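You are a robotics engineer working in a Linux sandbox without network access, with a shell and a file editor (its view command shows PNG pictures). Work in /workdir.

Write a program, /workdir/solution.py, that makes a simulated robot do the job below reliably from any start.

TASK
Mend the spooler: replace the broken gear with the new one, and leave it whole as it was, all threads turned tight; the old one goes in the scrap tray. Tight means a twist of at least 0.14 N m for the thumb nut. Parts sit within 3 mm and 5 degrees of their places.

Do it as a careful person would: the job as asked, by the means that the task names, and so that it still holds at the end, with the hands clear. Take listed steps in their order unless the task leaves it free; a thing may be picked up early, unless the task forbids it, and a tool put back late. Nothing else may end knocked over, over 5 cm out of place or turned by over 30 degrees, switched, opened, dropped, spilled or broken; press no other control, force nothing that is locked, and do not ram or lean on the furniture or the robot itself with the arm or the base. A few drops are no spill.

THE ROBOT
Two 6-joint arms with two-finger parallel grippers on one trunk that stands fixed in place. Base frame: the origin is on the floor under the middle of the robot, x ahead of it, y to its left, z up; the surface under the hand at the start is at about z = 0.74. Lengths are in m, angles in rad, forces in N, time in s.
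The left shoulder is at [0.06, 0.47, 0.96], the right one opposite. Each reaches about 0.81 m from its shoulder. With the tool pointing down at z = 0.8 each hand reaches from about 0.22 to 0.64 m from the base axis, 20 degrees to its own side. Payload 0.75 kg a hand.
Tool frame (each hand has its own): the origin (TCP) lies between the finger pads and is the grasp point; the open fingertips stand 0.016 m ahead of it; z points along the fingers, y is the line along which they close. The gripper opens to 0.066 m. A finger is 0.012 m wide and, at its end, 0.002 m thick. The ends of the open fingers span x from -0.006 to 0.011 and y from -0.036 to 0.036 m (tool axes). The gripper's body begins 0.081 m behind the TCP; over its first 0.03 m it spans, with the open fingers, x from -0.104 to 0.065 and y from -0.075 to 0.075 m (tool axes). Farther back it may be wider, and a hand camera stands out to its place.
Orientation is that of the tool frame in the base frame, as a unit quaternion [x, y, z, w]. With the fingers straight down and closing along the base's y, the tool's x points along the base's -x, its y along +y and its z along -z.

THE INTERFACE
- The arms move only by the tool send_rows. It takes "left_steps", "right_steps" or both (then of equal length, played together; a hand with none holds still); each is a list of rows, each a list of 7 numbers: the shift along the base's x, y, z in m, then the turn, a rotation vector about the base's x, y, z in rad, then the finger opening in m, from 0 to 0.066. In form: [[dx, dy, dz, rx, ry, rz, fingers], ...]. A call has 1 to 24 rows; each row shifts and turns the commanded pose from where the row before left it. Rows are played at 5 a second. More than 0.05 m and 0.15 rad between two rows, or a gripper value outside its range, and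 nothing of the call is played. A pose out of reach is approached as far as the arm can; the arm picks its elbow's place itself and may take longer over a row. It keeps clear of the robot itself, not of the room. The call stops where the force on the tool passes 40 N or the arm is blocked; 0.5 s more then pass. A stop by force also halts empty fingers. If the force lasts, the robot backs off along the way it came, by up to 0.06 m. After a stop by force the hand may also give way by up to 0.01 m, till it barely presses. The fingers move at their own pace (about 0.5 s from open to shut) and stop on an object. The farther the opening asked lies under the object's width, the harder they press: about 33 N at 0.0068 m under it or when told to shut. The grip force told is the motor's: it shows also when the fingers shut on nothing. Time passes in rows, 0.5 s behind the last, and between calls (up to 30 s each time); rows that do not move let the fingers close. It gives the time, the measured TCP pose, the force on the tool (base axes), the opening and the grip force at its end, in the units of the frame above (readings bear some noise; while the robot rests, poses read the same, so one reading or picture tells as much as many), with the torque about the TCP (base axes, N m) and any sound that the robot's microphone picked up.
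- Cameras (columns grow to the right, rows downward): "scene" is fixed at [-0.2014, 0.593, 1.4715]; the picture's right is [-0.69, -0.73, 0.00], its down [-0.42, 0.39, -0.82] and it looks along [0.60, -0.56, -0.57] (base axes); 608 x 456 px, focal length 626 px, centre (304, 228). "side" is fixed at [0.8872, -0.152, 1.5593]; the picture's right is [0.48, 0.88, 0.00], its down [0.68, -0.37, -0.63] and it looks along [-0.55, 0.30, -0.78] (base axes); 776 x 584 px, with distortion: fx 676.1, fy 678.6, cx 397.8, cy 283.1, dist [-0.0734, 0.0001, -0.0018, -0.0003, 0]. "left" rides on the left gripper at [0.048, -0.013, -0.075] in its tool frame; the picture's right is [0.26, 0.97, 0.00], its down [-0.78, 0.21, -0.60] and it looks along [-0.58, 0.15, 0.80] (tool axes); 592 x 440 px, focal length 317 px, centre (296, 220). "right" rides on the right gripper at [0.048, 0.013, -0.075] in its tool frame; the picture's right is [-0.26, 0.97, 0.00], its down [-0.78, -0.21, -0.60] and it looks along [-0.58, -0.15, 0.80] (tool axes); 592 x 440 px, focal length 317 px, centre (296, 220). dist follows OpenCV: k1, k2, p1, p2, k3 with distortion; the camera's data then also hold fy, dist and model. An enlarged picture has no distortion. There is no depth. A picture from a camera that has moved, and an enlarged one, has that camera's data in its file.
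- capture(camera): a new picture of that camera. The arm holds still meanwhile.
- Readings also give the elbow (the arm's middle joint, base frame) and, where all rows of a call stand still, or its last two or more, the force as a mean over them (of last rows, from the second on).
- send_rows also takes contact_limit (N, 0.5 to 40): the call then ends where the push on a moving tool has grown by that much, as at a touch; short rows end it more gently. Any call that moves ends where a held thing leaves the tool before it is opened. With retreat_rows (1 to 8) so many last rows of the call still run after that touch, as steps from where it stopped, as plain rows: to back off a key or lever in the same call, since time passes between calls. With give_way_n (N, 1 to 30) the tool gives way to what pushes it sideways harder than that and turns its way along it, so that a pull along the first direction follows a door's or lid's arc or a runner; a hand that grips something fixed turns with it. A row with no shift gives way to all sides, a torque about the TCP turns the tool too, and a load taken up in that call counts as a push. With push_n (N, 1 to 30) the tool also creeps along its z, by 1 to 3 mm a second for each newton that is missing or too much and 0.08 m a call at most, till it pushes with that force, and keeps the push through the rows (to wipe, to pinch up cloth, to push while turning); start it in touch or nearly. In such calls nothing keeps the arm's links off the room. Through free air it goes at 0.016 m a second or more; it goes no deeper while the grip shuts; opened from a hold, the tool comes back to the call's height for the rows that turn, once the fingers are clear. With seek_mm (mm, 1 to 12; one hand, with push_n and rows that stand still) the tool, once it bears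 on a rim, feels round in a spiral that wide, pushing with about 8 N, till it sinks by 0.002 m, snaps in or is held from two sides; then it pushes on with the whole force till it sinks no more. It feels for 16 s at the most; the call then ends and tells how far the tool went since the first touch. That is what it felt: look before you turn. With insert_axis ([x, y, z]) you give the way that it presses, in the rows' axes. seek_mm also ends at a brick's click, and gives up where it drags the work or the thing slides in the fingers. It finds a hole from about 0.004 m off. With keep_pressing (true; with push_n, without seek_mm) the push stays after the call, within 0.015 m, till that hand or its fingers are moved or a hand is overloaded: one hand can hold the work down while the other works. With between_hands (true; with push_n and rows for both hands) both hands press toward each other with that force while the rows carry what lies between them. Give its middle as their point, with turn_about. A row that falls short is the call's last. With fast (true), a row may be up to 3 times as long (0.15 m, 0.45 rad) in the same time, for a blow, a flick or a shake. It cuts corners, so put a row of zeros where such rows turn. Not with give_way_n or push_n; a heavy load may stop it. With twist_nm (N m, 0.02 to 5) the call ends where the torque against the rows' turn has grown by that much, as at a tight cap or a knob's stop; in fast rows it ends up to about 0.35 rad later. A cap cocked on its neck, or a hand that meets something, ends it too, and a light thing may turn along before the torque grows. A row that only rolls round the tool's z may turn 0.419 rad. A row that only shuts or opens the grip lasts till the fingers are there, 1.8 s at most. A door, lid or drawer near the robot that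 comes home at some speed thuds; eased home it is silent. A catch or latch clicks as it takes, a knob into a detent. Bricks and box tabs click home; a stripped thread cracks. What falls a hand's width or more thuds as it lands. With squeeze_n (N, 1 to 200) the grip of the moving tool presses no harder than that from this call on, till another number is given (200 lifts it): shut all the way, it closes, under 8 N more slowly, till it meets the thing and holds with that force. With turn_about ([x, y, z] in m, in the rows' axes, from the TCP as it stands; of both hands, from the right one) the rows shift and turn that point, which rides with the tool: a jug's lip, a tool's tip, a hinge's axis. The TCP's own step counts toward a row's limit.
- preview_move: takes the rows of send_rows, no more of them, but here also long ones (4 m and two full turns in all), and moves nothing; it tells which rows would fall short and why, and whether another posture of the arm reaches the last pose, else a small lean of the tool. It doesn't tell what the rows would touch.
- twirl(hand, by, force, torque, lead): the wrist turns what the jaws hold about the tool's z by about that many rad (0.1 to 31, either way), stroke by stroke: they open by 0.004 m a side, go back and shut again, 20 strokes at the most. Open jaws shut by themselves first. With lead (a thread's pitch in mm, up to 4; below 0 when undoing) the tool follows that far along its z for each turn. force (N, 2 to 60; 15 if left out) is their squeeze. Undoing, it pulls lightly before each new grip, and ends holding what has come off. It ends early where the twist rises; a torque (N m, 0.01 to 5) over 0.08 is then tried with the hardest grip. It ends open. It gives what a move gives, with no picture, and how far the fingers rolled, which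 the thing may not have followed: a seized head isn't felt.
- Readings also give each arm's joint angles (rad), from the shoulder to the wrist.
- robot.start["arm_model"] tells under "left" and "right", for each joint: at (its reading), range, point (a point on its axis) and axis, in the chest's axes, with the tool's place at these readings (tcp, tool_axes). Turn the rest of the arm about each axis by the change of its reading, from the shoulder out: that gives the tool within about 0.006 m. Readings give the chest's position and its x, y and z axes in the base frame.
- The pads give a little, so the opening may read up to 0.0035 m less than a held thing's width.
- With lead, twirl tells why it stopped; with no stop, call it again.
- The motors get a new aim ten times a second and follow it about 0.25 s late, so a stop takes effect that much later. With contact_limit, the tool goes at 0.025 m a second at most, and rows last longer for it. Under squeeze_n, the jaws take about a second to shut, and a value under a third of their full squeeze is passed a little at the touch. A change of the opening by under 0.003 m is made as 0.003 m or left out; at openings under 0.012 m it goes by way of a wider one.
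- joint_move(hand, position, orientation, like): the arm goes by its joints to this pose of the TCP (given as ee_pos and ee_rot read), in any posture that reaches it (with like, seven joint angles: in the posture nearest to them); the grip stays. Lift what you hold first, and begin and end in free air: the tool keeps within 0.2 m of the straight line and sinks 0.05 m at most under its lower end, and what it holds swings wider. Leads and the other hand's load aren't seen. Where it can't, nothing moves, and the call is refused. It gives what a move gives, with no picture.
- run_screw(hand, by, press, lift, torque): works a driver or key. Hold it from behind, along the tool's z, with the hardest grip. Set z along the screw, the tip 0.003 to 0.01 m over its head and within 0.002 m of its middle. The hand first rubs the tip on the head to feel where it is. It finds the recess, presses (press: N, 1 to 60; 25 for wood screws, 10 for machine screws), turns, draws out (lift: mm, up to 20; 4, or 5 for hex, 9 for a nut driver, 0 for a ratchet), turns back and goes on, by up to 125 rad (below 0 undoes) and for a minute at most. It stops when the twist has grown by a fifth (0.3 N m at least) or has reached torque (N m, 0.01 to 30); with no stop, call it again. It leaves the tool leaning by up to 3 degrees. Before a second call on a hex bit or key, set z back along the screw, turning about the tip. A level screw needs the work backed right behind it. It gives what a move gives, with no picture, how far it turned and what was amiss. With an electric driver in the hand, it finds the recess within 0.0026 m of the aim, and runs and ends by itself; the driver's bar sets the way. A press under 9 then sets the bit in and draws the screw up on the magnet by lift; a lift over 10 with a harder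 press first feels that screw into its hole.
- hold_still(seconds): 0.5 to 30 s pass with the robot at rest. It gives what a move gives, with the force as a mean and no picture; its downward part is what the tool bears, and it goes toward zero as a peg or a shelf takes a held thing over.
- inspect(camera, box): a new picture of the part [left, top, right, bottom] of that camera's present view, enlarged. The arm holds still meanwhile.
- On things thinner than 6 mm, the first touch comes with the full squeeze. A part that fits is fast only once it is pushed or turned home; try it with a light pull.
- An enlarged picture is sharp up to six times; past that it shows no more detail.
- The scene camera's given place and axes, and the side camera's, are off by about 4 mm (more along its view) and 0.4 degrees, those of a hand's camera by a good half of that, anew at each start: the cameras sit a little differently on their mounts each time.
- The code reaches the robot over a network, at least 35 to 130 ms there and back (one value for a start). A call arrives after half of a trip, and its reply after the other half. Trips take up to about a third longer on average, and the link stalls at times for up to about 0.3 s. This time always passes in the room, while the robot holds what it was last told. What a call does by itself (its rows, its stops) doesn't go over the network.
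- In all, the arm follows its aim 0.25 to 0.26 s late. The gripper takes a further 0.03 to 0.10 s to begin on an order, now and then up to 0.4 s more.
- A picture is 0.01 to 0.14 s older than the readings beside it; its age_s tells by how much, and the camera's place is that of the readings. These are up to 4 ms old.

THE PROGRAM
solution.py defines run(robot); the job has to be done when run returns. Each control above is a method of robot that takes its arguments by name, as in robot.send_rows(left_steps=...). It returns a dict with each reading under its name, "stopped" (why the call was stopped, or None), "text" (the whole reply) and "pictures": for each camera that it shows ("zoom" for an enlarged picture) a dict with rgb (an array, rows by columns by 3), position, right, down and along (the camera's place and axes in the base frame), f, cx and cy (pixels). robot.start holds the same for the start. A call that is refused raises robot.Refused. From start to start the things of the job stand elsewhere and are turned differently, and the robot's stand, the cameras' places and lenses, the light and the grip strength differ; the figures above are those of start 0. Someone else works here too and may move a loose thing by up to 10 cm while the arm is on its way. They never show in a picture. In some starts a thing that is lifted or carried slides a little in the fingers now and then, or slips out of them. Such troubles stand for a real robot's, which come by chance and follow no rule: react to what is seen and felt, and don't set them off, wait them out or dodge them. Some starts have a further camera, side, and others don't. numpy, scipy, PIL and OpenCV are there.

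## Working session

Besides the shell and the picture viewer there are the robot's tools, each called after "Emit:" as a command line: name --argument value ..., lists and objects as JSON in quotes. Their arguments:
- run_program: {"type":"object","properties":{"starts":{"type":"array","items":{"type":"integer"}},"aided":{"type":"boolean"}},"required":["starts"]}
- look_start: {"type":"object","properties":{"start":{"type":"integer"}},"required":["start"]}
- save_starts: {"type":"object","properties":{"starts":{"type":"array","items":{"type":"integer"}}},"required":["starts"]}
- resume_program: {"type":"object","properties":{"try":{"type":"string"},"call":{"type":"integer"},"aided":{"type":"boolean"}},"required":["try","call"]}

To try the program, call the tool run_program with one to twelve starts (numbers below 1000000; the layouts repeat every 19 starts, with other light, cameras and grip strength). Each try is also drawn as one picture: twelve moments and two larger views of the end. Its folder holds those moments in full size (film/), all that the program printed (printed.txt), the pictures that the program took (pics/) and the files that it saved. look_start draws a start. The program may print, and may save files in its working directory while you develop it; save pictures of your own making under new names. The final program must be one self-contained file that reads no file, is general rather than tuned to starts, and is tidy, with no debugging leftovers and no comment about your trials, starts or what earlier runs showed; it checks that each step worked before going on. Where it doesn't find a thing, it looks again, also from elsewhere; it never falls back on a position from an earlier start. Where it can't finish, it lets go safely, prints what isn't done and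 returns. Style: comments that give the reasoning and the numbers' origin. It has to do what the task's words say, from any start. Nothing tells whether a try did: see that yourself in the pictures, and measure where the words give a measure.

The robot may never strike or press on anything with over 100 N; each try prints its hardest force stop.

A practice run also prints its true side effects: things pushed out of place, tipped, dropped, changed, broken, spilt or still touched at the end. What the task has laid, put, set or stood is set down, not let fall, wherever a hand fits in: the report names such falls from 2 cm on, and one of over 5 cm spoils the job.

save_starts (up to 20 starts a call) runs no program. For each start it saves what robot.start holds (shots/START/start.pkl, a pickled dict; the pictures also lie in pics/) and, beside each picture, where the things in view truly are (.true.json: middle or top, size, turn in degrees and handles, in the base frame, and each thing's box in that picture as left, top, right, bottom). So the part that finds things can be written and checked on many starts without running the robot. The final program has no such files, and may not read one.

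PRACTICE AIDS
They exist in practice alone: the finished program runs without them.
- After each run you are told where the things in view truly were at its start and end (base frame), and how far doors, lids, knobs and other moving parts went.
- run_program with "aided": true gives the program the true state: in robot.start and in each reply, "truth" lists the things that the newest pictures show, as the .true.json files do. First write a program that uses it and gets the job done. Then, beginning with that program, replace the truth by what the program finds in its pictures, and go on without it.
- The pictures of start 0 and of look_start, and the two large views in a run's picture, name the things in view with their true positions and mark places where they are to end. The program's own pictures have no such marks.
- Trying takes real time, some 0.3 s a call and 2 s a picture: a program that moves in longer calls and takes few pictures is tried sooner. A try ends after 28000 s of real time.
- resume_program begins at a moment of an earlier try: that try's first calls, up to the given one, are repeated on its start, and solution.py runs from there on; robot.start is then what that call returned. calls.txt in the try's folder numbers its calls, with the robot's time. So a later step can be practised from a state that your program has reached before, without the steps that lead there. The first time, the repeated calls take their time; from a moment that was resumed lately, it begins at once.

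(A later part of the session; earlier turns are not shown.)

```bash
cd /workdir && cat src/e_arm.py
```

```text
# ---------------------------------------------------------------- the arms

DOWN = spin(y=np.pi)        # fingers straight down, closing along y
OPEN = 0.066
JOINTS = [0, 1, 3, 4, 5, 6]  # the readings list a seventh joint that never moves
WRIST = 0.2                  # from the TCP back to the wrist's centre, by the arm's model
REACH = 0.602                # from shoulder to wrist; at 0.606 the elbow is straight


class Retry(Exception):
    """A step went wrong in a way that another attempt may mend."""


class Chain:
    """The kinematics of one arm, from the robot's own description of it."""

    def __init__(self, model, chest):
        self.rest = np.array(model["at"])[JOINTS]
        self.high = np.array(model["range"])[JOINTS, 1]
        self.axes = unit(np.array(model["axis"])[JOINTS]) @ chest[:3, :3].T
        self.points = apply(chest, np.array(model["point"])[JOINTS])
        self.tool = chest @ pose(rot(rotvec(np.array(model["tool_axes"]).T)), model["tcp"])

    def forward(self, q):
        """The tool's pose at these joint angles, and how each joint nudges it."""
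        T, axes, points = np.eye(4), np.zeros((6, 3)), np.zeros((6, 3))
        for i, (axis, point) in enumerate(zip(self.axes, self.points)):
            axes[i], points[i] = T[:3, :3] @ axis, T[:3, :3] @ point + T[:3, 3]
            R = rot(axis * (q[i] - self.rest[i]))
            T = T @ pose(R, point - R @ point)
        T = T @ self.tool
        return T, np.c_[np.cross(axes, T[:3, 3] - points), axes].T

    def inverse(self, T, q, zero=0.0):
        """Joint readings for the pose T, starting from q; zero is what they lack of the true angles.
        Beyond reach, or where the wrist would bend to within 0.06 rad of its stop, the tool leans."""
        scale = np.array([1, 1, 1, 0.05, 0.05, 0.05])
        for _ in range(40):
            now, jacobian = self.forward(q + zero)
            overbent = max(q[4] - self.high[4] + 0.06, 0)
            J = np.r_[jacobian * scale[:, None], np.eye(1, 6, 4) * (overbent > 0)]
            step = np.linalg.solve(J.T @ J + 1e-6 * np.eye(6), J.T @ np.r_[gap(T, now) * scale, -overbent])
            q = q + step * min(1, 0.3 / max(abs(step).max(), 1e-9))
            if abs(step).max() < 1e-5:
                break
        return q


class Hand:
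    """One arm. Poses given to it and by it are true ones: the readings, corrected by the joint
    offsets (zero) and the small rest (local) that its camera has shown."""

    # Half the dead band that friction gives each joint (rad), measured by stepping to and fro,
    # and how far the aim is ahead of the joint in the middle of that band.
    PLAY = np.array([2.0, 14.0, 5.0, 1.5, 2.0, 1.5]) * 1e-3
    SAG = np.array([0.0, -16.0, -8.0, 0.0, 0.0, 0.0]) * 1e-3
    STIFFNESS = np.array([280, 280, 280, 120, 120, 17])    # N m/rad, from pressing on the table

    def __init__(self, robot, side):
        self.robot, self.side = robot, side
        start = robot.start
        chest = pose(np.array(start["chest axes"]).T, start["chest position"])
        self.chain = Chain(start["arm_model"][side], chest)
        self.shoulder = self.chain.points[1]
        self.q = self.chain.rest
        self.zero, self.local = np.zeros(6), np.zeros(6)
        # The motors' aim is not told, so it is tracked: aim = joint + bias + a lead within PLAY.
        self.aim, self.bias = self.chain.tool, self.SAG
        self.told_mount = inv(self.chain.tool) @ View(start["pictures"][side]).camera
        self.mount = self.told_mount    # the camera's true pose in the tool frame
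        self.order = OPEN               # the opening last asked for
        self.held, self.snapped, self.pictures = None, False, 1
        self.note(start)

    def note(self, reply):
        """Take in the readings. The joints are rounded coarsely, the position finely: merge them."""
        side = self.side
        q = np.array(reply[side + "_joint angles"])[JOINTS]
        read = pose(Rotation.from_quat(reply[side + "_ee_rot"]).as_matrix(), reply[side + "_ee_pos"])
        self.q = self.merged(q, read, 0.7e-3)
        self.width = reply[side + "_grip_width"]
        self.twist = np.array(reply[side + "_wrist_torque"]) @ read[:3, 2]
        self.force = np.array(reply.get(side + "_mean force", reply[side + "_ft_force"]))
        heard = str(reply.get("heard"))    # a push fit snaps as it goes on, and pops as it comes off
        self.snapped = heard.rfind("snap") > heard.rfind("pop") or (self.snapped and "pop" not in heard)

    def merged(self, q, read, roughness):
        now, jacobian = self.chain.forward(q)
        weight = 0.7e-3 / np.repeat([0.05 * MM, roughness], 3)
        J = jacobian * weight[:, None]
        return q + np.linalg.solve(J.T @ J + np.eye(6), J.T @ (gap(read, now) * weight))

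    @property
    def tool(self):
        return nudged(self.chain.forward(self.q + self.zero)[0], self.local)

    @property
    def camera(self):
        return self.tool @ self.mount

    def angles(self, T, near=None):
        return self.chain.inverse(nudged(T, -self.local), self.q if near is None else near, self.zero)

    def aimed(self):
        return self.chain.inverse(self.aim, self.q)

    def posture(self, T):
        """Joint angles for a pose far from the present one. The roll joint cannot pass half a turn."""
        q = self.chain.rest.copy()
        now, jacobian = self.chain.forward(q)
        q[5] += rotvec(swing(T[:3, 2], now[:3, 2]) @ T[:3, :3] @ now[:3, :3].T) @ jacobian[3:, 5]
        q = self.angles(T, q)
        return np.r_[q[:5], wrap(q[5])]

    def winding(self, q):
        """How far the wrist is rolled from its middle, clockwise as seen from above."""
        T, jacobian = self.chain.forward(q)
        return q[5] * (jacobian[3:, 5] @ T[:3, 2])

    def wound(self, T, winding):
        return T @ spin(z=winding - self.winding(self.posture(T)))

    def stretch(self, T):
        """From shoulder to wrist. The upper arm cannot sink below 0.153 rad above level, so the
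        way to a lower wrist leads round the elbow and is longer."""
        arm = T[..., :3, 3] - WRIST * T[..., :3, 2] - self.shoulder
        return norm(arm) + 0.31 * np.maximum(0.153 - arm[..., 2] / REACH, 0) ** 2

    def within_reach(self, T, point=(0, 0, 0)):
        """T, leaned about a point that rides with the tool, as far as the arm's length asks."""
        for _ in range(90):
            if self.stretch(T) > REACH:
                lean = 0.5 * DEG * unit(np.cross(T[:3, 2], T[:3, 3] - self.shoulder))
                T = nudged(T @ shift(*point), np.r_[0, 0, 0, lean]) @ inv(shift(*point))
        return T

    def send(self, poses, width=None, turn=0.145, **options):
        """Move the aim through these poses, in rows no longer than the robot takes."""
        self.order = self.order if width is None else float(np.clip(width, 0, OPEN))
        aims = [self.aim]
        for T in poses:
            last, step = aims[-1], gap(T, aims[-1])
            count = int(max(norm(step[:3]) / 0.048, norm(step[3:]) / turn)) + 1
            aims += [nudged(last, step * (k + 1) / count) for k in range(count)]
        for k in range(0, len(aims) - 1, 24):
            part = aims[k:k + 25]
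            rows = [[*map(float, gap(b, a)), self.order] for a, b in zip(part, part[1:])]
            reply = self.robot.send_rows(**{self.side + "_steps": rows}, **options)
            self.note(reply)
            self.aim = part[-1]
            if reply["stopped"] or "out of reach" in reply["text"]:
                self.aim = self.chain.forward(self.q)[0]    # the robot puts the aim about where the tool is
                raise Retry(f"the {self.side} arm stopped: {reply['stopped'] or 'out of reach'}")
            if self.lost_hold():
                raise Retry(f"the {self.held.name} slipped out")

    def anchor(self, rise):
        """Go up by a joint move. Rows only shift the aim; this sets it to a pose that is known."""
        T = self.within_reach(raised(self.chain.forward(self.q)[0], rise))
        self.note(self.robot.joint_move(hand=self.side, position=T[:3, 3].tolist(),
                                        orientation=Rotation.from_matrix(T[:3, :3]).as_quat().tolist(),
                                        like=np.insert(self.q, 2, 0).tolist()))
        self.aim, self.bias = T, self.SAG

    def lost_hold(self):
        return self.held is not None and self.width < self.held.width - 7 * MM

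    def follow(self, path, rest=0, pressing=False, **options):
        """Play a list of joint angles, leading every joint through its dead band."""
        begin = last = self.q
        lead = np.clip(self.aimed() - self.q - self.bias, -self.PLAY, self.PLAY)
        poses = []
        for q in path:
            moving = abs(q - last) > 0.3e-3
            lead = np.where(moving, np.sign(q - last) * self.PLAY, lead)
            last = np.where(moving, q, last)
            poses.append(self.chain.forward(q + self.bias + lead)[0])
        self.send(poses + poses[-1:] * rest, **options)
        if not pressing:
            # A joint that did not budge has more dead band than thought: push it on next time.
            stuck = abs(self.q - begin) < 0.3 * abs(last - begin)
            short = self.aimed() - self.q - self.bias - lead
            change = np.where(stuck, short + 0.3 * lead, 0.5 * short * (last != begin))
            self.bias = np.clip(self.bias + change, self.SAG - 0.04, self.SAG + 0.04)

    def line(self, goal, pace=0.03):
        start, q, path = self.tool, self.q, []
        step = gap(goal, start)
        count = int(np.ceil(max(norm(step[:3]) / pace, norm(step[3:]) / 0.1, 1)))
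        for k in range(1, count + 1):
            q = self.angles(nudged(start, step * k / count), q)
            path.append(q)
        return path

    def go(self, goal, pace=0.03, **options):
        self.follow(self.line(goal, pace), **options)

    def relax(self):
        """Put every joint's aim in the middle of its dead band, so that the tool pushes on nothing."""
        self.bias = np.clip(self.bias, self.SAG - 0.005, self.SAG + 0.005)
        self.send([self.chain.forward(self.q + self.bias)[0]])

    def roll(self, angle, **options):
        """Turn about the fingers' axis; positive is clockwise as seen from above."""
        count = int(abs(angle) / 0.4) + 1
        self.send([self.aim @ spin(z=angle * (k + 1) / count) for k in range(count)], turn=0.41, **options)

    def grip(self, width):
        """Move the fingers alone, till they are there or have stopped; they may start late."""
        for again in range(3):
            before = self.width
            self.send([self.aim], width)
            if abs(self.width - self.order) < 2 * MM or (again and abs(self.width - before) < 1 * MM):
                break

    def miss(self, goal, point):
        """The step from the tool's pose to the goal, at a point that rides with the tool."""
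        return gap(goal @ shift(*point), self.tool @ shift(*point))

    def creep(self, step, point):
        """Shift a point that rides with the tool. The wrist joints move in jerks of about half a
        degree, so they rest and the three big joints do the fine work."""
        T, jacobian = self.chain.forward(self.q + self.zero)
        J = (lever(T[:3, :3] @ point) @ jacobian)[:3, :3]
        turn = np.linalg.solve(J.T @ J + 0.03 ** 2 * np.eye(3), J.T @ step)
        self.follow([self.q + np.r_[turn, 0, 0, 0]])

    def settle(self, goal, point=(0, 0, 0), across=0.8 * MM, height=1.5 * MM, tries=6):
        """Correct till the point is where the goal puts it, unless something is in the way."""
        force = self.force
        for _ in range(tries):
            miss = self.miss(goal, point)
            askew = norm(miss[3:]) > 0.8 * DEG
            if norm(miss[:2]) < across and abs(miss[2]) < height and not askew:
                return
            if askew or norm(miss[:3]) > 4 * MM:
                self.go(goal)
            else:
                self.creep(miss[:3], point)
            if norm(self.force - force) > 20:
                return self.relax()

    def advance(self, goal, point=(0, 0, 0), way=-1, step=2 * MM):
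        """Step down (way 1: up) to the goal, taking out the miss in the other directions too.
        Gives the height that is left where something is in the way.

        The force reading is blurred by friction, and a joint may stick for a step or two in free
        air. So a block is a stall together with some force, or a long stall, or much force."""
        left, stalls = way * self.miss(goal, point)[2], 0
        forces = [self.force[2]]
        for _ in range(40):
            if left < 0.4 * MM:
                break
            miss = self.miss(goal, point)
            miss[2] = way * min(left + 0.3 * MM, step) if stalls == 0 else way * 1.5 * MM
            self.follow([self.angles(nudged(self.tool @ shift(*point), miss) @ shift(*-np.array(point)))])
            before, left = left, way * self.miss(goal, point)[2]
            stalls = stalls + 1 if before - left < 0.6 * MM else 0
            push = way * (np.median(forces) - self.force[2])
            if (stalls >= 2 and push > 6) or stalls >= 4 or push > 14:
                self.relax()
                break
            if stalls == 0:
                forces.append(self.force[2])
        return left

    def press(self, force, point):
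        """Push straight down at a point that rides with the tool, till it has grown by this force
        or something snaps home. Each joint is aimed ahead by what its share of the load asks."""
        T, jacobian = self.chain.forward(self.q + self.zero)
        per_newton = -(lever(T[:3, :3] @ point) @ jacobian)[2] / self.STIFFNESS
        easy, begin = self.force[2], self.aimed()
        for asked in np.arange(4, 1.5 * force + 8, 4):
            if self.force[2] - easy < force and not self.snapped:
                self.send([self.chain.forward(begin + asked * per_newton)[0]] * 3)

    def picture(self, box=None):
        if box is None:
            view = View(self.robot.capture(camera=self.side)["pictures"][self.side])
            # Readings and pictures are both noisy, so the mount that links them is a running mean.
            self.pictures += 1
            linked = gap(inv(self.chain.forward(self.q)[0]) @ view.camera, self.told_mount)
            linked = np.clip(linked, -0.6 * MM, 0.6 * MM) * [1, 1, 1, 0, 0, 0]
            self.told_mount = nudged(self.told_mount, linked / min(self.pictures, 12))
            self.q = self.merged(self.q, view.camera @ inv(self.told_mount), 0.15e-3)
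            return view
        return View(self.robot.inspect(camera=self.side, box=box)["pictures"]["zoom"],
                    592 / (box[2] - box[0]))


def facing(point, heading, lean=0.0):
    """A tool pose with a level closing line. The camera looks toward the heading, and the
    fingers lean that way."""
    return shift(*point) @ spin(z=heading) @ spin(y=-lean) @ DOWN
```

```bash
cd /workdir && cat src/f_bench.py
```

```text
# ---------------------------------------------------------------- what is known of the bench

# How far a thing may be from its noted pose: along and about x, y, z (mm, degrees).
HINGED = (0.15, 0.15, 0.15, 0.3, 0.3, 2)     # the two gears that stay
SEATED = (0.3, 0.3, 0.4, 0.6, 0.6, 1.5)      # a bore has about 0.3 mm of play
THREADED = (0.3, 0.3, 2, 0.6, 0.6, 1.5)
LYING = (15, 15, 0.3, 0.7, 0.7, 8)
FREE = (4, 4, 4, 4, 4, 6)
FALLEN = (8, 8, 7, 14, 14, 14)
HELD = (2.5, 0.5, 2.5, 1, 5, 3)              # in the tool's axes: the pads fix y, and little else


def doubt_from(slack, axes):
    return doubt_of(np.multiply(slack[:3], MM), np.multiply(slack[3:], DEG), axes)


class Thing:
    """T is its pose in the bench frame, or None while it is lost or held. period is the turn
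    after which it looks the same, 0 for a round thing. tips are the rotations (degrees) in which
    it can lie on the table, by its hull and its centre of mass; the first is the right way up."""

    def __init__(self, name, mesh, T=None, slack=SEATED, period=2 * np.pi, tips=[(0, 0)], spacing=3 * MM):
        self.name, self.mesh, self.T, self.slack, self.period = name, mesh, T, slack, period
        self.last = T    # where it was last known to be
        self.dots = mesh.dots(spacing)
        self.middle = (mesh.low + mesh.high) / 2
        self.radius = norm(mesh.high - mesh.low) / 2
        tipped = [spin(x=x * DEG) @ spin(y=y * DEG) for x, y in tips]
        self.rests = np.array([raised(T, -apply(T, mesh.quads)[..., 2].min()) for T in tipped])

    def turning_shows(self, T):
        """Whether a turn about the vertical changes its looks."""
        return self.period > 0 or abs(T[2, 2]) < 0.94

    def turns(self, rest):
        """Turns to try in a search: a step moves the rim by about 8 mm, or a third of a tooth."""
        period = self.period or 2 * np.pi
        count = max(3, int(period * self.radius / (8 * MM))) if self.turning_shows(rest) else 1
        return np.arange(count) * period / count


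def grips(hold, depth, headings=range(0, 360, 15), leans=range(-30, 31, 6), pad=3):
    """Tool poses in a part's frame. hold (mm) is the point in it that lies between the pads, and
    depth how far down the fingers that is. A fingertip is 10 mm wide and its middle lies 3 mm off
    the tool's axis (pad); leaning lowers one of its corners, so the grip rises to match."""
    return [facing((hold + 5 * np.sin(abs(lean) * DEG) * (abs(lean) <= 30) * UP) * MM, heading * DEG, lean * DEG)
            @ shift(-pad * MM, 0, -depth * MM) for heading in headings for lean in leans]


def both_ways(*leans):
    return [sign * lean for lean in leans for sign in (1, -1)]


class Part(Thing):
    """A thing that is taken in hand, and belongs at the pose seat. In mm: width is what the
    gripper reads on it, opening the width for coming and going, and engaged the height over
    which it sits on its pins or shaft. There, the tool may lean by steepest degrees. The spare
    grips are for when something is in the way of the others."""

    def __init__(self, name, mesh, seat, grips, width, opening, engaged, steepest=32, spare=(), **shape):
        super().__init__(name, mesh, seat, **shape)
        self.seat, self.grips, self.steepest = seat, np.array([*grips, *spare]), steepest
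        self.grip_costs = np.repeat([0, 10], [len(grips), len(spare)])
        self.width, self.opening, self.engaged = width * MM, opening * MM, engaged * MM
        self.grip = self.hold = None    # while it is held: its pose in the tool frame, and its point between the pads


class Bench:
    """The spooler's pose B, the things round it, and the hands' errors. A Kalman filter holds
    B and, for each hand, six joint offsets and a small rest that fades as the hand moves on."""

    REST = np.repeat([0.6 * MM, 0.2 * DEG], 3) ** 2
    STAND = stand()

    def __init__(self, robot):
        self.robot = robot
        self.hands = [Hand(robot, "left"), Hand(robot, "right")]
        self.views, self.guesses = [], {}    # of the last look
        self.B = shift(z=0.74)               # the table's height is told; the rest is yet to be found
        self.P = np.zeros((30, 30))
        self.P[:6, :6] = np.diag(np.array([0.03, 0.03, 0.004, 0.1 * DEG, 0.1 * DEG, 5 * DEG]) ** 2)
        for hand, slot in zip(self.hands, (6, 18)):
            hand.joint_slots, hand.rest_slots = slice(slot, slot + 6), slice(slot + 6, slot + 12)
            hand.looked_from = hand.tool
            # The task tells of 2 to 6 degrees at the fingertips, but only some millimetres.
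            J = hand.chain.forward(hand.q)[1][:3]
            self.P[hand.joint_slots, hand.joint_slots] = np.linalg.inv(
                np.diag((np.array([1, 1, 1.5, 3, 3, 3]) * DEG) ** -2) + J.T @ J / (5 * MM) ** 2)
            self.P[hand.rest_slots, hand.rest_slots] = np.diag(self.REST)

        stubs = np.where(np.isin(np.arange(22), [20, 21, 0, 1, 9, 10, 11, 12, 13]), -1.3, 2.05)
        axle = shift(z=16 * MM)
        self.plate = Thing("spooler", plate(), np.eye(4))
        self.wheels = [Thing("crank gear", wheel(36, 10), shift(y=CRANK_Y * MM) @ axle, HINGED),
                       Thing("spindle gear", wheel(16, 8), shift(y=SPINDLE_Y * MM) @ axle, HINGED)]
        # The first grips of each part keep the fingertips 1 to 2 mm clear of what it lies on.
        # The steep ones after them serve to set it upright when it has fallen over.
        self.old = Part("broken gear", idler("grey", stubs), axle, grips((0, 0, 6), 12), 42, 60, 29)
        self.new = Part("new gear", idler("orange"), axle, self.old.grips, 42, 60, 29, period=PITCH)
        self.cover = Part("cover", cover(), shift(z=30 * MM), grips((0, 14, 3), 14.2, (90, 270)), 33, 50, 20,
                          spare=[T for y in (-36, -11, 39, 64) for T in grips((0, y, 3), 14.2, (90, 270))])
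        # The nut is turned by rolling the tool, so it is held upright and on the tool's axis.
        self.nut = Part("thumb nut", nut(), shift(z=36 * MM),
                        grips((0, 0, 8.4), 10.6, leans=[0], pad=0)
                        + grips((0, 0, 7.2), 13.5, range(0, 360, 45), both_ways(22, 39, 47, 133, 141, 165))
                        + grips((0, 0, 7.2), 13.5, (90, 270), both_ways(67, 90, 113)),
                        20, 36, 9, steepest=5, period=0, tips=[(0, 0), (44, 0), (90, 0), (180, 0)])
        self.crank = Part("crank", crank(), shift(0, CRANK_Y * MM, 38 * MM),
                          grips((0, 0, 12), 10, (80, 90, 100, 260, 270, 280))
                          + grips((0, 48, 41), 11, (0, 180), both_ways(42, 48, 66, 78, 90, 102))
                          + grips((0, 0, 3.5), 13, (0, 180), both_ways(90, 102, 114, 138))
                          + grips((0, 0, 6), 12, (90, 270), both_ways(148)),
                          21, 44, 12, tips=[(-18.5, 0), (-2.2, 90), (-2.2, -90), (148, 0)])
        self.cone = Part("cone", cone(), shift(0, SPINDLE_Y * MM, 38 * MM),
                         grips((0, 0, 80), 8) + grips((0, 0, 76), 9, (90, 270), both_ways(62, 70, 78, 90, 102, 114))
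                         + grips((0, 0, 50), 9, (90, 270), both_ways(78, 90, 102, 114)),
                         28.5, 50, 12, period=0, tips=[(0, 0), (37, 0), (102, 0)])
        self.tray = Thing("scrap tray", tray(), None, LYING, np.pi, spacing=4 * MM)
        self.leaflet = Thing("leaflet", leaflet(), None, LYING, spacing=10 * MM)
        self.new.T = self.new.last = None
        self.things = [self.tray, self.new, self.old, self.cover, self.nut, self.crank, self.cone, *self.wheels]

    def place(self, thing):
        """A thing's pose in the base frame."""
        return self.B @ thing.T

    def placed(self, *without):
        """The things whose poses on the bench are known."""
        return [t for t in (self.plate, self.leaflet, *self.things) if t.T is not None and t not in without]

    def assembly(self):
        """One mesh of the spooler's opaque parts, as far as it is put together."""
        return joined([t.mesh.moved(t.T) for t in self.placed() if t.slack in (SEATED, HINGED) and t.mesh.opaque])

    def own_body(self, hand):
        """What this hand's camera sees of the robot."""
        gripper = fingers(hand.width) + knuckles(hand.width)
        return [gripper.moved(inv(hand.mount)), self.STAND.moved(inv(hand.camera))]

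    @staticmethod
    def find_mount(hand):
        """Each camera sits a few mm off its told place; its own fingers show by how much."""
        view, T = hand.picture(), inv(hand.mount)
        guess = Guess(fingers(hand.width), inv(hand.told_mount), doubt_of(3 * MM, 0.3 * DEG), start=T)
        fit([view], [guess], [knuckles(hand.width).moved(T)], -T[:3, 2], (16, 8, 4, 2, 2))
        hand.mount = inv(guess.T)
        return guess.support > 0.5

    def expectation(self, hand):
        """How the filter's state nudges the spooler's pose in this hand's camera."""
        moved, rest = gap(hand.tool, hand.looked_from), hand.rest_slots
        keep = np.exp(-norm(moved[:3]) / 0.1 - norm(moved[3:]) / 0.8)
        hand.looked_from, hand.local = hand.tool, hand.local * keep
        self.P[rest] *= keep
        self.P[:, rest] *= keep
        self.P[rest, rest] += np.diag(self.REST) * (1 - 0.9 * keep ** 2)
        H = np.zeros((6, 30))
        H[:, :6] = np.kron(np.eye(2), hand.camera[:3, :3].T)
        H[:, rest] = -H[:, :6] @ lever(self.B[:3, 3] - hand.tool[:3, 3])
        H[:, hand.joint_slots] = H[:, rest] @ hand.chain.forward(hand.q + hand.zero)[1]
        return H

    def learn(self, H, guess):
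        S = H @ self.P @ H.T
        gain = self.P @ H.T @ np.linalg.inv(S)
        step = gain @ gap(guess.T, guess.prior)
        self.P -= gain @ (S - guess.covariance) @ gain.T
        self.B = nudged(self.B, step[:6])
        for hand in self.hands:
            hand.zero = hand.zero + step[hand.joint_slots]
            hand.local = hand.local + step[hand.rest_slots]

    def expected(self, hand, H):
        """A guess for each thing, in this hand's camera."""
        T0, tool = inv(hand.camera) @ self.B, inv(hand.mount)
        guesses = {self.plate: Guess(self.plate.mesh, T0, np.linalg.inv(H @ self.P @ H.T))}
        for thing in self.placed(self.plate, self.leaflet):
            guesses[thing] = Guess(thing.mesh, T0 @ thing.T, doubt_from(thing.slack, T0[:3, :3]), True)
        if hand.held:    # the pads centre it, and it pivots between them
            part = hand.held
            T = tool @ shift(y=-apply(part.grip, part.hold)[1]) @ part.grip
            to_pads = lever(T[:3, :3] @ part.hold)
            guesses[part] = Guess(part.mesh, T, to_pads.T @ doubt_from(HELD, tool[:3, :3]) @ to_pads)
        return guesses

    def other_starts(self, hand, view, guesses, thing, around, reach):
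        """Other poses to start a fit from, where this thing may be too far off for it to catch."""
        guess, up = guesses[thing], guesses[self.plate].prior[:3, 2]
        now = {t: g.T for t, g in guesses.items()}
        if thing is self.plate:
            T = search(view, self.assembly(), guess.prior, reach, around, up, np.array([-4, 0, 4]) * DEG)
            return [{t: T @ inv(guess.prior) @ g.prior if g.rides or g is guess else g.T for t, g in guesses.items()}]
        if thing is hand.held:
            pivot = shift(*apply(guess.prior, thing.hold)) @ pose(hand.mount[:3, :3].T)
            starts = [pivot @ spin(y=angle * DEG) @ inv(pivot) @ guess.prior for angle in (-14, -6, 0, 6, 14)]
        elif thing.slack in (LYING, FREE):
            starts = [guess.prior @ spin(z=k * PITCH / 3) for k in ((-1, 0, 1) if thing.period else [0])]
        else:
            return []
        around = around + [g.mesh.moved(g.T) for g in guesses.values() if g is not guess]
        starts = [search(view, thing.mesh, T, reach, around, up) for T in starts]
        if thing is self.cover:    # its long edges fit wherever it is along its length
            starts += [guess.T @ shift(y=y * MM) for y in (-12, -8, -4, 4, 8, 12)]
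        return [{**now, thing: T} for T in starts]

    def look(self, hand, focus=None, reach=0):
        """Take a picture, fit all that should show in it and learn from that. A small thing in
        focus is also taken enlarged; or, with reach, it is sought within that many pixels.
        Tells whether the thing in focus (else the spooler) was seen."""
        focus = focus or self.plate
        self.views = views = [hand.picture()]
        H = self.expectation(hand)
        expected = self.expected(hand, H)
        T0, around = expected[self.plate].T, self.own_body(hand)
        if self.leaflet.T is not None:
            around.append(self.leaflet.mesh.moved(T0 @ self.leaflet.T))
        middle = apply(expected[focus].T, focus.middle)
        if focus.radius < 0.04 and not reach and views[0].holds(views[0].project(middle)):
            half = np.array([1.35, 1]) * min(0.8 * focus.radius / middle[2] * views[0].f + 20, 180)
            centre = np.clip(views[0].project(middle), half, views[0].size - half)
            views.append(hand.picture([int(v) for v in (*(centre - half), *(centre + half))]))

        def fitted(starts):
            trial = {t: Guess(g.mesh, g.prior, g.doubt, g.rides, starts.get(t)) for t, g in expected.items()}
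            fit(views, list(trial.values()), around, T0[:3, 2], (10, 6, 4, 2, 2))
            return trial

        guesses = fitted({})
        for thing in dict.fromkeys([self.plate, focus]):
            doubtful = guesses[thing].shown > 60 and guesses[thing].support < (0.65 if thing is self.cover else 0.4)
            if doubtful or thing is hand.held or (reach and thing is focus):
                for starts in self.other_starts(hand, views[0], guesses, thing, around, max(reach, 30)):
                    guesses = max(guesses, fitted(starts), key=lambda fits: sum(g.count for g in fits.values()))
        self.guesses = guesses
        standing = [g for t, g in guesses.items() if t is not hand.held]
        if sum(g.count for g in standing) > 0.3 * sum(g.shown for g in standing):
            self.learn(H, guesses[self.plate])
        T0 = inv(hand.camera) @ self.B
        for thing, guess in guesses.items():
            if guess.seen and thing is hand.held:
                thing.grip = hand.mount @ guess.T
            elif guess.seen and thing is not self.plate:    # take over what its place leaves loose
                loose = np.array(thing.slack) * [1, 1, 1, 1, 1, thing.turning_shows(thing.T)] >= 2
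                thing.T = thing.last = nudged(thing.T, gap(inv(T0) @ guess.T, thing.T) * loose)
            elif thing.slack == LYING and thing is not hand.held and guess.shown > 100 and guess.support < 0.15:
                thing.T = None    # it should have shown well: someone has moved it
        return guesses[focus].seen
```

```bash
cd /workdir && cat src/g_plan.py
```

```text
# ---------------------------------------------------------------- choosing grips, places and ways

def bulk(width):
    """Boxes (low and high corners) that hold the +y half of the gripper, in the tool frame:
    four lengths of a finger, then the rail, the camera, the housing opposite it and the wrist."""
    finger = np.array([[(-4, 0, 10), (10, 4, 16.5)], [(-8, 0, 0), (12, 8, 10)],
                       [(-14, 0, -20), (16, 18, 0)], [(-22, 0, -70), (28, 32, -20)]]) * MM + (0, width / 2, 0)
    body = np.array([[(-35, 0, -100), (35, 77, -62)], [(30, 0, -100), (66, 25, -65)],
                     [(-106, 0, -150), (-30, 28, -85)], [(-45, 0, -230), (45, 45, -100)]]) * MM
    return np.r_[finger, body]


def distance_to(boxes, points):
    points, boxes = np.float32(points), np.float32(boxes)
    outside = (np.maximum(np.maximum(low - points, points - high), 0) for low, high in boxes)
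    return np.sqrt(min(np.einsum("ij,ij->i", d, d).min(initial=1) for d in outside))


def clearance(T, width, dots, part=None):
    """The least distance from these dots to the gripper at the pose T, and to the part it holds."""
    dots = apply(inv(T), dots)
    dots = dots[(abs(dots[:, :2]) < 0.14).all(1) & (dots[:, 2] < 0.13)]
    least = distance_to(bulk(width), np.c_[dots[:, 0], abs(dots[:, 1]), dots[:, 2]])
    if part:
        least = min(least, distance_to([(part.mesh.low, part.mesh.high)], apply(inv(part.grip), dots)))
    return least


def undersides(T, width):
    """The lowest height of each of the gripper's boxes."""
    up = np.stack([T[..., 2, 0], -abs(T[..., 2, 1]), T[..., 2, 2]], -1)
    return T[..., 2, 3:] + (up[..., None, None, :] * bulk(width)).min(-2).sum(-1)


class Planner(Bench):
    STAND_DOTS = Bench.STAND.dots(10 * MM)
    STEEPEST = 52    # degrees of lean at which the gripper's body comes down to the fingertips' level

    def __init__(self, robot):
        super().__init__(robot)
        self.bare = None    # which cells of the chart are bare table
        self.top = None     # and which are table at all
        self.active = None  # the hand that is out of its waiting place

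    def lost(self):
        return [t for t in self.things if t.T is None and all(t is not hand.held for hand in self.hands)]

    def obstacles(self, *without):
        return np.concatenate([self.STAND_DOTS] + [apply(self.place(t), t.dots) for t in self.placed(*without)])

    def allows(self, T, part, steepest, leeway=False):
        """Whether tool poses lean no more than this, and keep the gripper off the table."""
        over_table = undersides(T, part.opening) - self.B[2, 3] - np.repeat([-2, 5], 4) * MM
        return (-T[..., 2, 2] > np.cos((steepest + 6 * leeway) * DEG)) & (over_table.min(-1) > -4 * MM * leeway)

    def strain(self, hand, T, part, steepest):
        """A cost for tool poses: 1 for a lean of 15 degrees, and 1 for an arm that is 5 cm beyond
        its easy range. It rises steeply toward a straight elbow, where the arm is hard to steer.
        Other things being equal, the camera is to look away from the shoulder. The limits are
        wider once the part is held, since a grip never comes out just as planned."""
        stretch, leeway = hand.stretch(T), hand.held is part
        cost = (np.maximum(abs(stretch - 0.41) - 0.11, 0) / 0.05) ** 2 + (np.maximum(stretch - 0.585, 0) / 0.007) ** 2
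        cost += (1 + T[..., 2, 2]) / (1 - np.cos(15 * DEG))
        cost += 0.2 * (1 + (unit(T[..., :2, 3] - hand.shoulder[:2]) * T[..., :2, 0]).sum(-1))
        # The nut is not held with a lean, but its thread bears the few degrees that bring it in reach.
        near = stretch < REACH + (4 + 6 * leeway + 14 * (part is self.nut)) * MM
        return np.where(near & self.allows(T, part, steepest, leeway), cost, np.inf)

    @staticmethod
    def crowding(hand, T, width, dots):
        """A cost for coming within 12 mm of something that stands higher than the fingertips, and
        for a twisted forearm. The wrist keeps off its limits, and off straight, where it flips."""
        least = clearance(T, width, dots[dots[:, 2] > apply(T, (3 * MM, 0, 16.5 * MM))[2] - 0.5 * MM])
        if least < 1.5 * MM:
            return np.inf
        q = hand.posture(T)
        if abs(q[5]) > 2.85 or abs(q[3]) > 2 or not 0.4 < q[4] < 2.1:
            return np.inf
        return (max(12 * MM - least, 0) / (5 * MM)) ** 2 + (max(abs(q[3]) - 0.8, 0) / 0.4) ** 2

    def plan(self, part, targets, costs, steepest=None):
        """The easiest hand, grip and target (bench frame) for taking the part there, or None.
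        Options are tried in the order of their cheap costs, till none can beat the best."""
        dots, holder = self.obstacles(part), [hand for hand in self.hands if hand.held is part]
        if holder:
            holds = [(holder[0], inv(part.grip), 0)]
        else:
            limit = self.STEEPEST if part.slack in (LYING, FREE) else part.steepest
            poses = self.place(part) @ part.grips
            holds = [(hand, grip, strain + 0.3 * (hand is not self.active)) for hand in self.hands
                     for grip, strain in zip(part.grips, self.strain(hand, poses, part, limit) + part.grip_costs)
                     if strain < np.inf]
        options, taking = [], {}
        for k, (hand, grip, strain) in enumerate(holds):
            rough = strain + costs + self.strain(hand, self.B @ targets @ grip, part, steepest or part.steepest)
            options += [(rough[j], k, j) for j in np.argsort(rough)[:40 + 3000 // len(holds)]]
        best, choice = np.inf, None
        for rough, k, j in sorted(options):
            if rough >= best - 0.2:
                break
            hand, grip, _ = holds[k]
            if k not in taking:
                taking[k] = 0 if holder else self.crowding(hand, self.place(part) @ grip, part.opening, dots)
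            cost = rough + taking[k]
            if cost < best:
                cost += self.crowding(hand, self.B @ targets[j] @ grip, part.opening, dots)
            if cost < best:
                best, choice = cost, (hand, grip, targets[j])
        return choice

    def room(self, *without):
        """For each cell of the chart, its distance from the nearest thing."""
        free = np.ones(Chart.GRID.shape[:2], np.uint8)
        for thing in self.placed(self.leaflet, *without):
            cells = np.rint((apply(self.place(thing), thing.dots)[:, :2] - Chart.GRID[0, 0]) / Chart.CELL)
            free[tuple(np.clip(cells.astype(int), 0, np.subtract(free.shape, 1)).T)] = 0
        return cv2.distanceTransform(free, cv2.DIST_L2, 5) * Chart.CELL

    def parking(self, part, rest, onward):
        """Poses on bare table for a part, and their costs. It is bound for the point onward."""
        rooms = cv2.distanceTransform(np.uint8(self.bare), cv2.DIST_L2, 5) * Chart.CELL, self.room(part)
        spots = np.dstack([Chart.GRID, np.full(self.bare.shape, self.B[2, 3])])[::4, ::4]
        # One and the same hand has to reach the spot and, later, the point onward.
        reach = np.min([sum((np.maximum(norm(p - hand.shoulder + 0.22 * UP) - 0.5, 0) / 0.05) ** 2
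                            for p in (spots, onward)) for hand in self.hands], 0)
        base = reach + 2 * norm(spots - onward) + np.maximum(0.28 - spots[..., 0], 0) / 0.02
        # The gripper widens upward at about 45 degrees, and what topples needs its own length.
        berth = 30 * MM + 0.9 * part.mesh.high[2]
        targets, costs = [], []
        for turn in np.arange(-135, 181, 45) * DEG:
            lying, kernel = spin(z=turn) @ rest, np.zeros((61, 61), np.uint8)
            outline = apply(pose(self.B[:3, :3]) @ lying, part.dots)[:, :2]
            kernel[tuple(np.rint(outline / Chart.CELL).astype(int).T + 30)] = 1
            edge, near = (cv2.erode(room, kernel)[::4, ::4] for room in rooms)
            good = (edge > 15 * MM) & (near > 20 * MM)
            crowded = 6 * np.maximum(1 - near / berth, 0) ** 2 + 4 * np.maximum(1 - edge / (berth + 0.02), 0) ** 2
            targets += [shift(x, y) @ lying for x, y, _ in apply(inv(self.B), spots[good])]
            costs += list((base + crowded)[good] + 0.3 * abs(turn))
        best = np.argsort(costs)[:2000]
        return np.reshape(targets, (-1, 4, 4))[best], np.array(costs)[best]

    def righting(self, part, targets, costs, better):
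        """The costs of these targets plus those of taking the part again from there, by a grip that
        can set it down in one of the better rests. Only the likeliest targets are worked out."""
        dots, full = self.obstacles(part), np.full(len(targets), np.inf)
        for grip in part.grips[self.allows(self.B @ better[:, None] @ part.grips, part, self.STEEPEST).any(0)]:
            for hand in self.hands:
                poses = self.B @ targets @ grip
                rough = costs + self.strain(hand, poses, part, self.STEEPEST)
                for j in np.argsort(rough)[:200:4]:
                    if rough[j] < min(full[j], full.min() + 3):
                        full[j] = min(full[j], rough[j] + self.crowding(hand, poses[j], part.opening, dots))
        return full

    def relay(self, part, onward):
        """A plan for setting the part down on its way, as nearly the right way up as a grip allows."""
        for number, rest in enumerate(part.rests):
            targets, costs = self.parking(part, rest, onward)
            if number:
                costs = self.righting(part, targets, costs, part.rests[:number])
            choice = self.plan(part, targets, costs, self.STEEPEST)
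            if choice:
                return choice

    def travel(self, hand, goal, width=None):
        """Up, across and down to the goal, no higher than needed to keep 15 mm clear."""
        if self.active not in (hand, None):
            self.withdraw(self.active)
        self.active = hand
        start, goal, dots = hand.tool, hand.within_reach(goal), self.obstacles()
        floor = self.B[2, 3] + max([0] + [thing.mesh.high[2] for thing in self.lost()])    # those may be anywhere
        wide, part = max(hand.width, width or 0), hand.held

        def clear(T):
            under = min(undersides(T, wide).min(), apply(T @ part.grip, part.dots)[:, 2].min() if part else 9)
            return min(under - floor, clearance(T, wide, dots, part)) > 15 * MM

        lowest = max(start[2, 3], goal[2, 3])
        for height in np.arange(lowest, max(lowest + 0.01, self.B[2, 3] + 0.34), 0.015):
            rise, over = (hand.within_reach(raised(T, height - T[2, 3])) for T in (start, goal))
            first, last = hand.angles(rise), hand.posture(over)
            count = int(max(abs(last - first).max() / 0.12, norm(gap(over, rise)[:3]) / 0.03)) + 1
            path = np.linspace(first, last, count + 1)
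            poses = [hand.chain.forward(q + hand.zero)[0] for q in path]
            if all(T[2, 3] > lowest - 0.03 and clear(T) for T in poses):
                break
        if height > start[2, 3] + 2 * MM:
            hand.go(rise, pace=0.02)
        hand.follow(path[1:], rest=1, width=width)
        if height > goal[2, 3] + 2 * MM:
            hand.go(goal, pace=0.015, rest=1)

    def withdraw(self, hand):
        """To the waiting place: before its own shoulder, where the other arm never comes."""
        self.active = hand
        self.travel(hand, facing(hand.shoulder * (1, 1, 0) + (0.2, 0, self.B[2, 3] + 0.28), 0))
        self.active = None

    def viewpoint(self, hand, point, distance, turn=0.0):
        """A tool pose from which the point shows just above the fingertips in the picture."""
        heading = np.arctan2(*(point - hand.shoulder)[1::-1]) + turn
        for lean in np.arange(10, 61, 5) * DEG:
            T = facing(point, heading, lean) @ shift(x=0.15 * distance, z=-distance)
            if hand.stretch(T) < 0.58:
                break
        dots = self.obstacles()
        while clearance(T, OPEN, dots, hand.held) < 20 * MM:
            T = raised(T, 10 * MM)
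        return T
```

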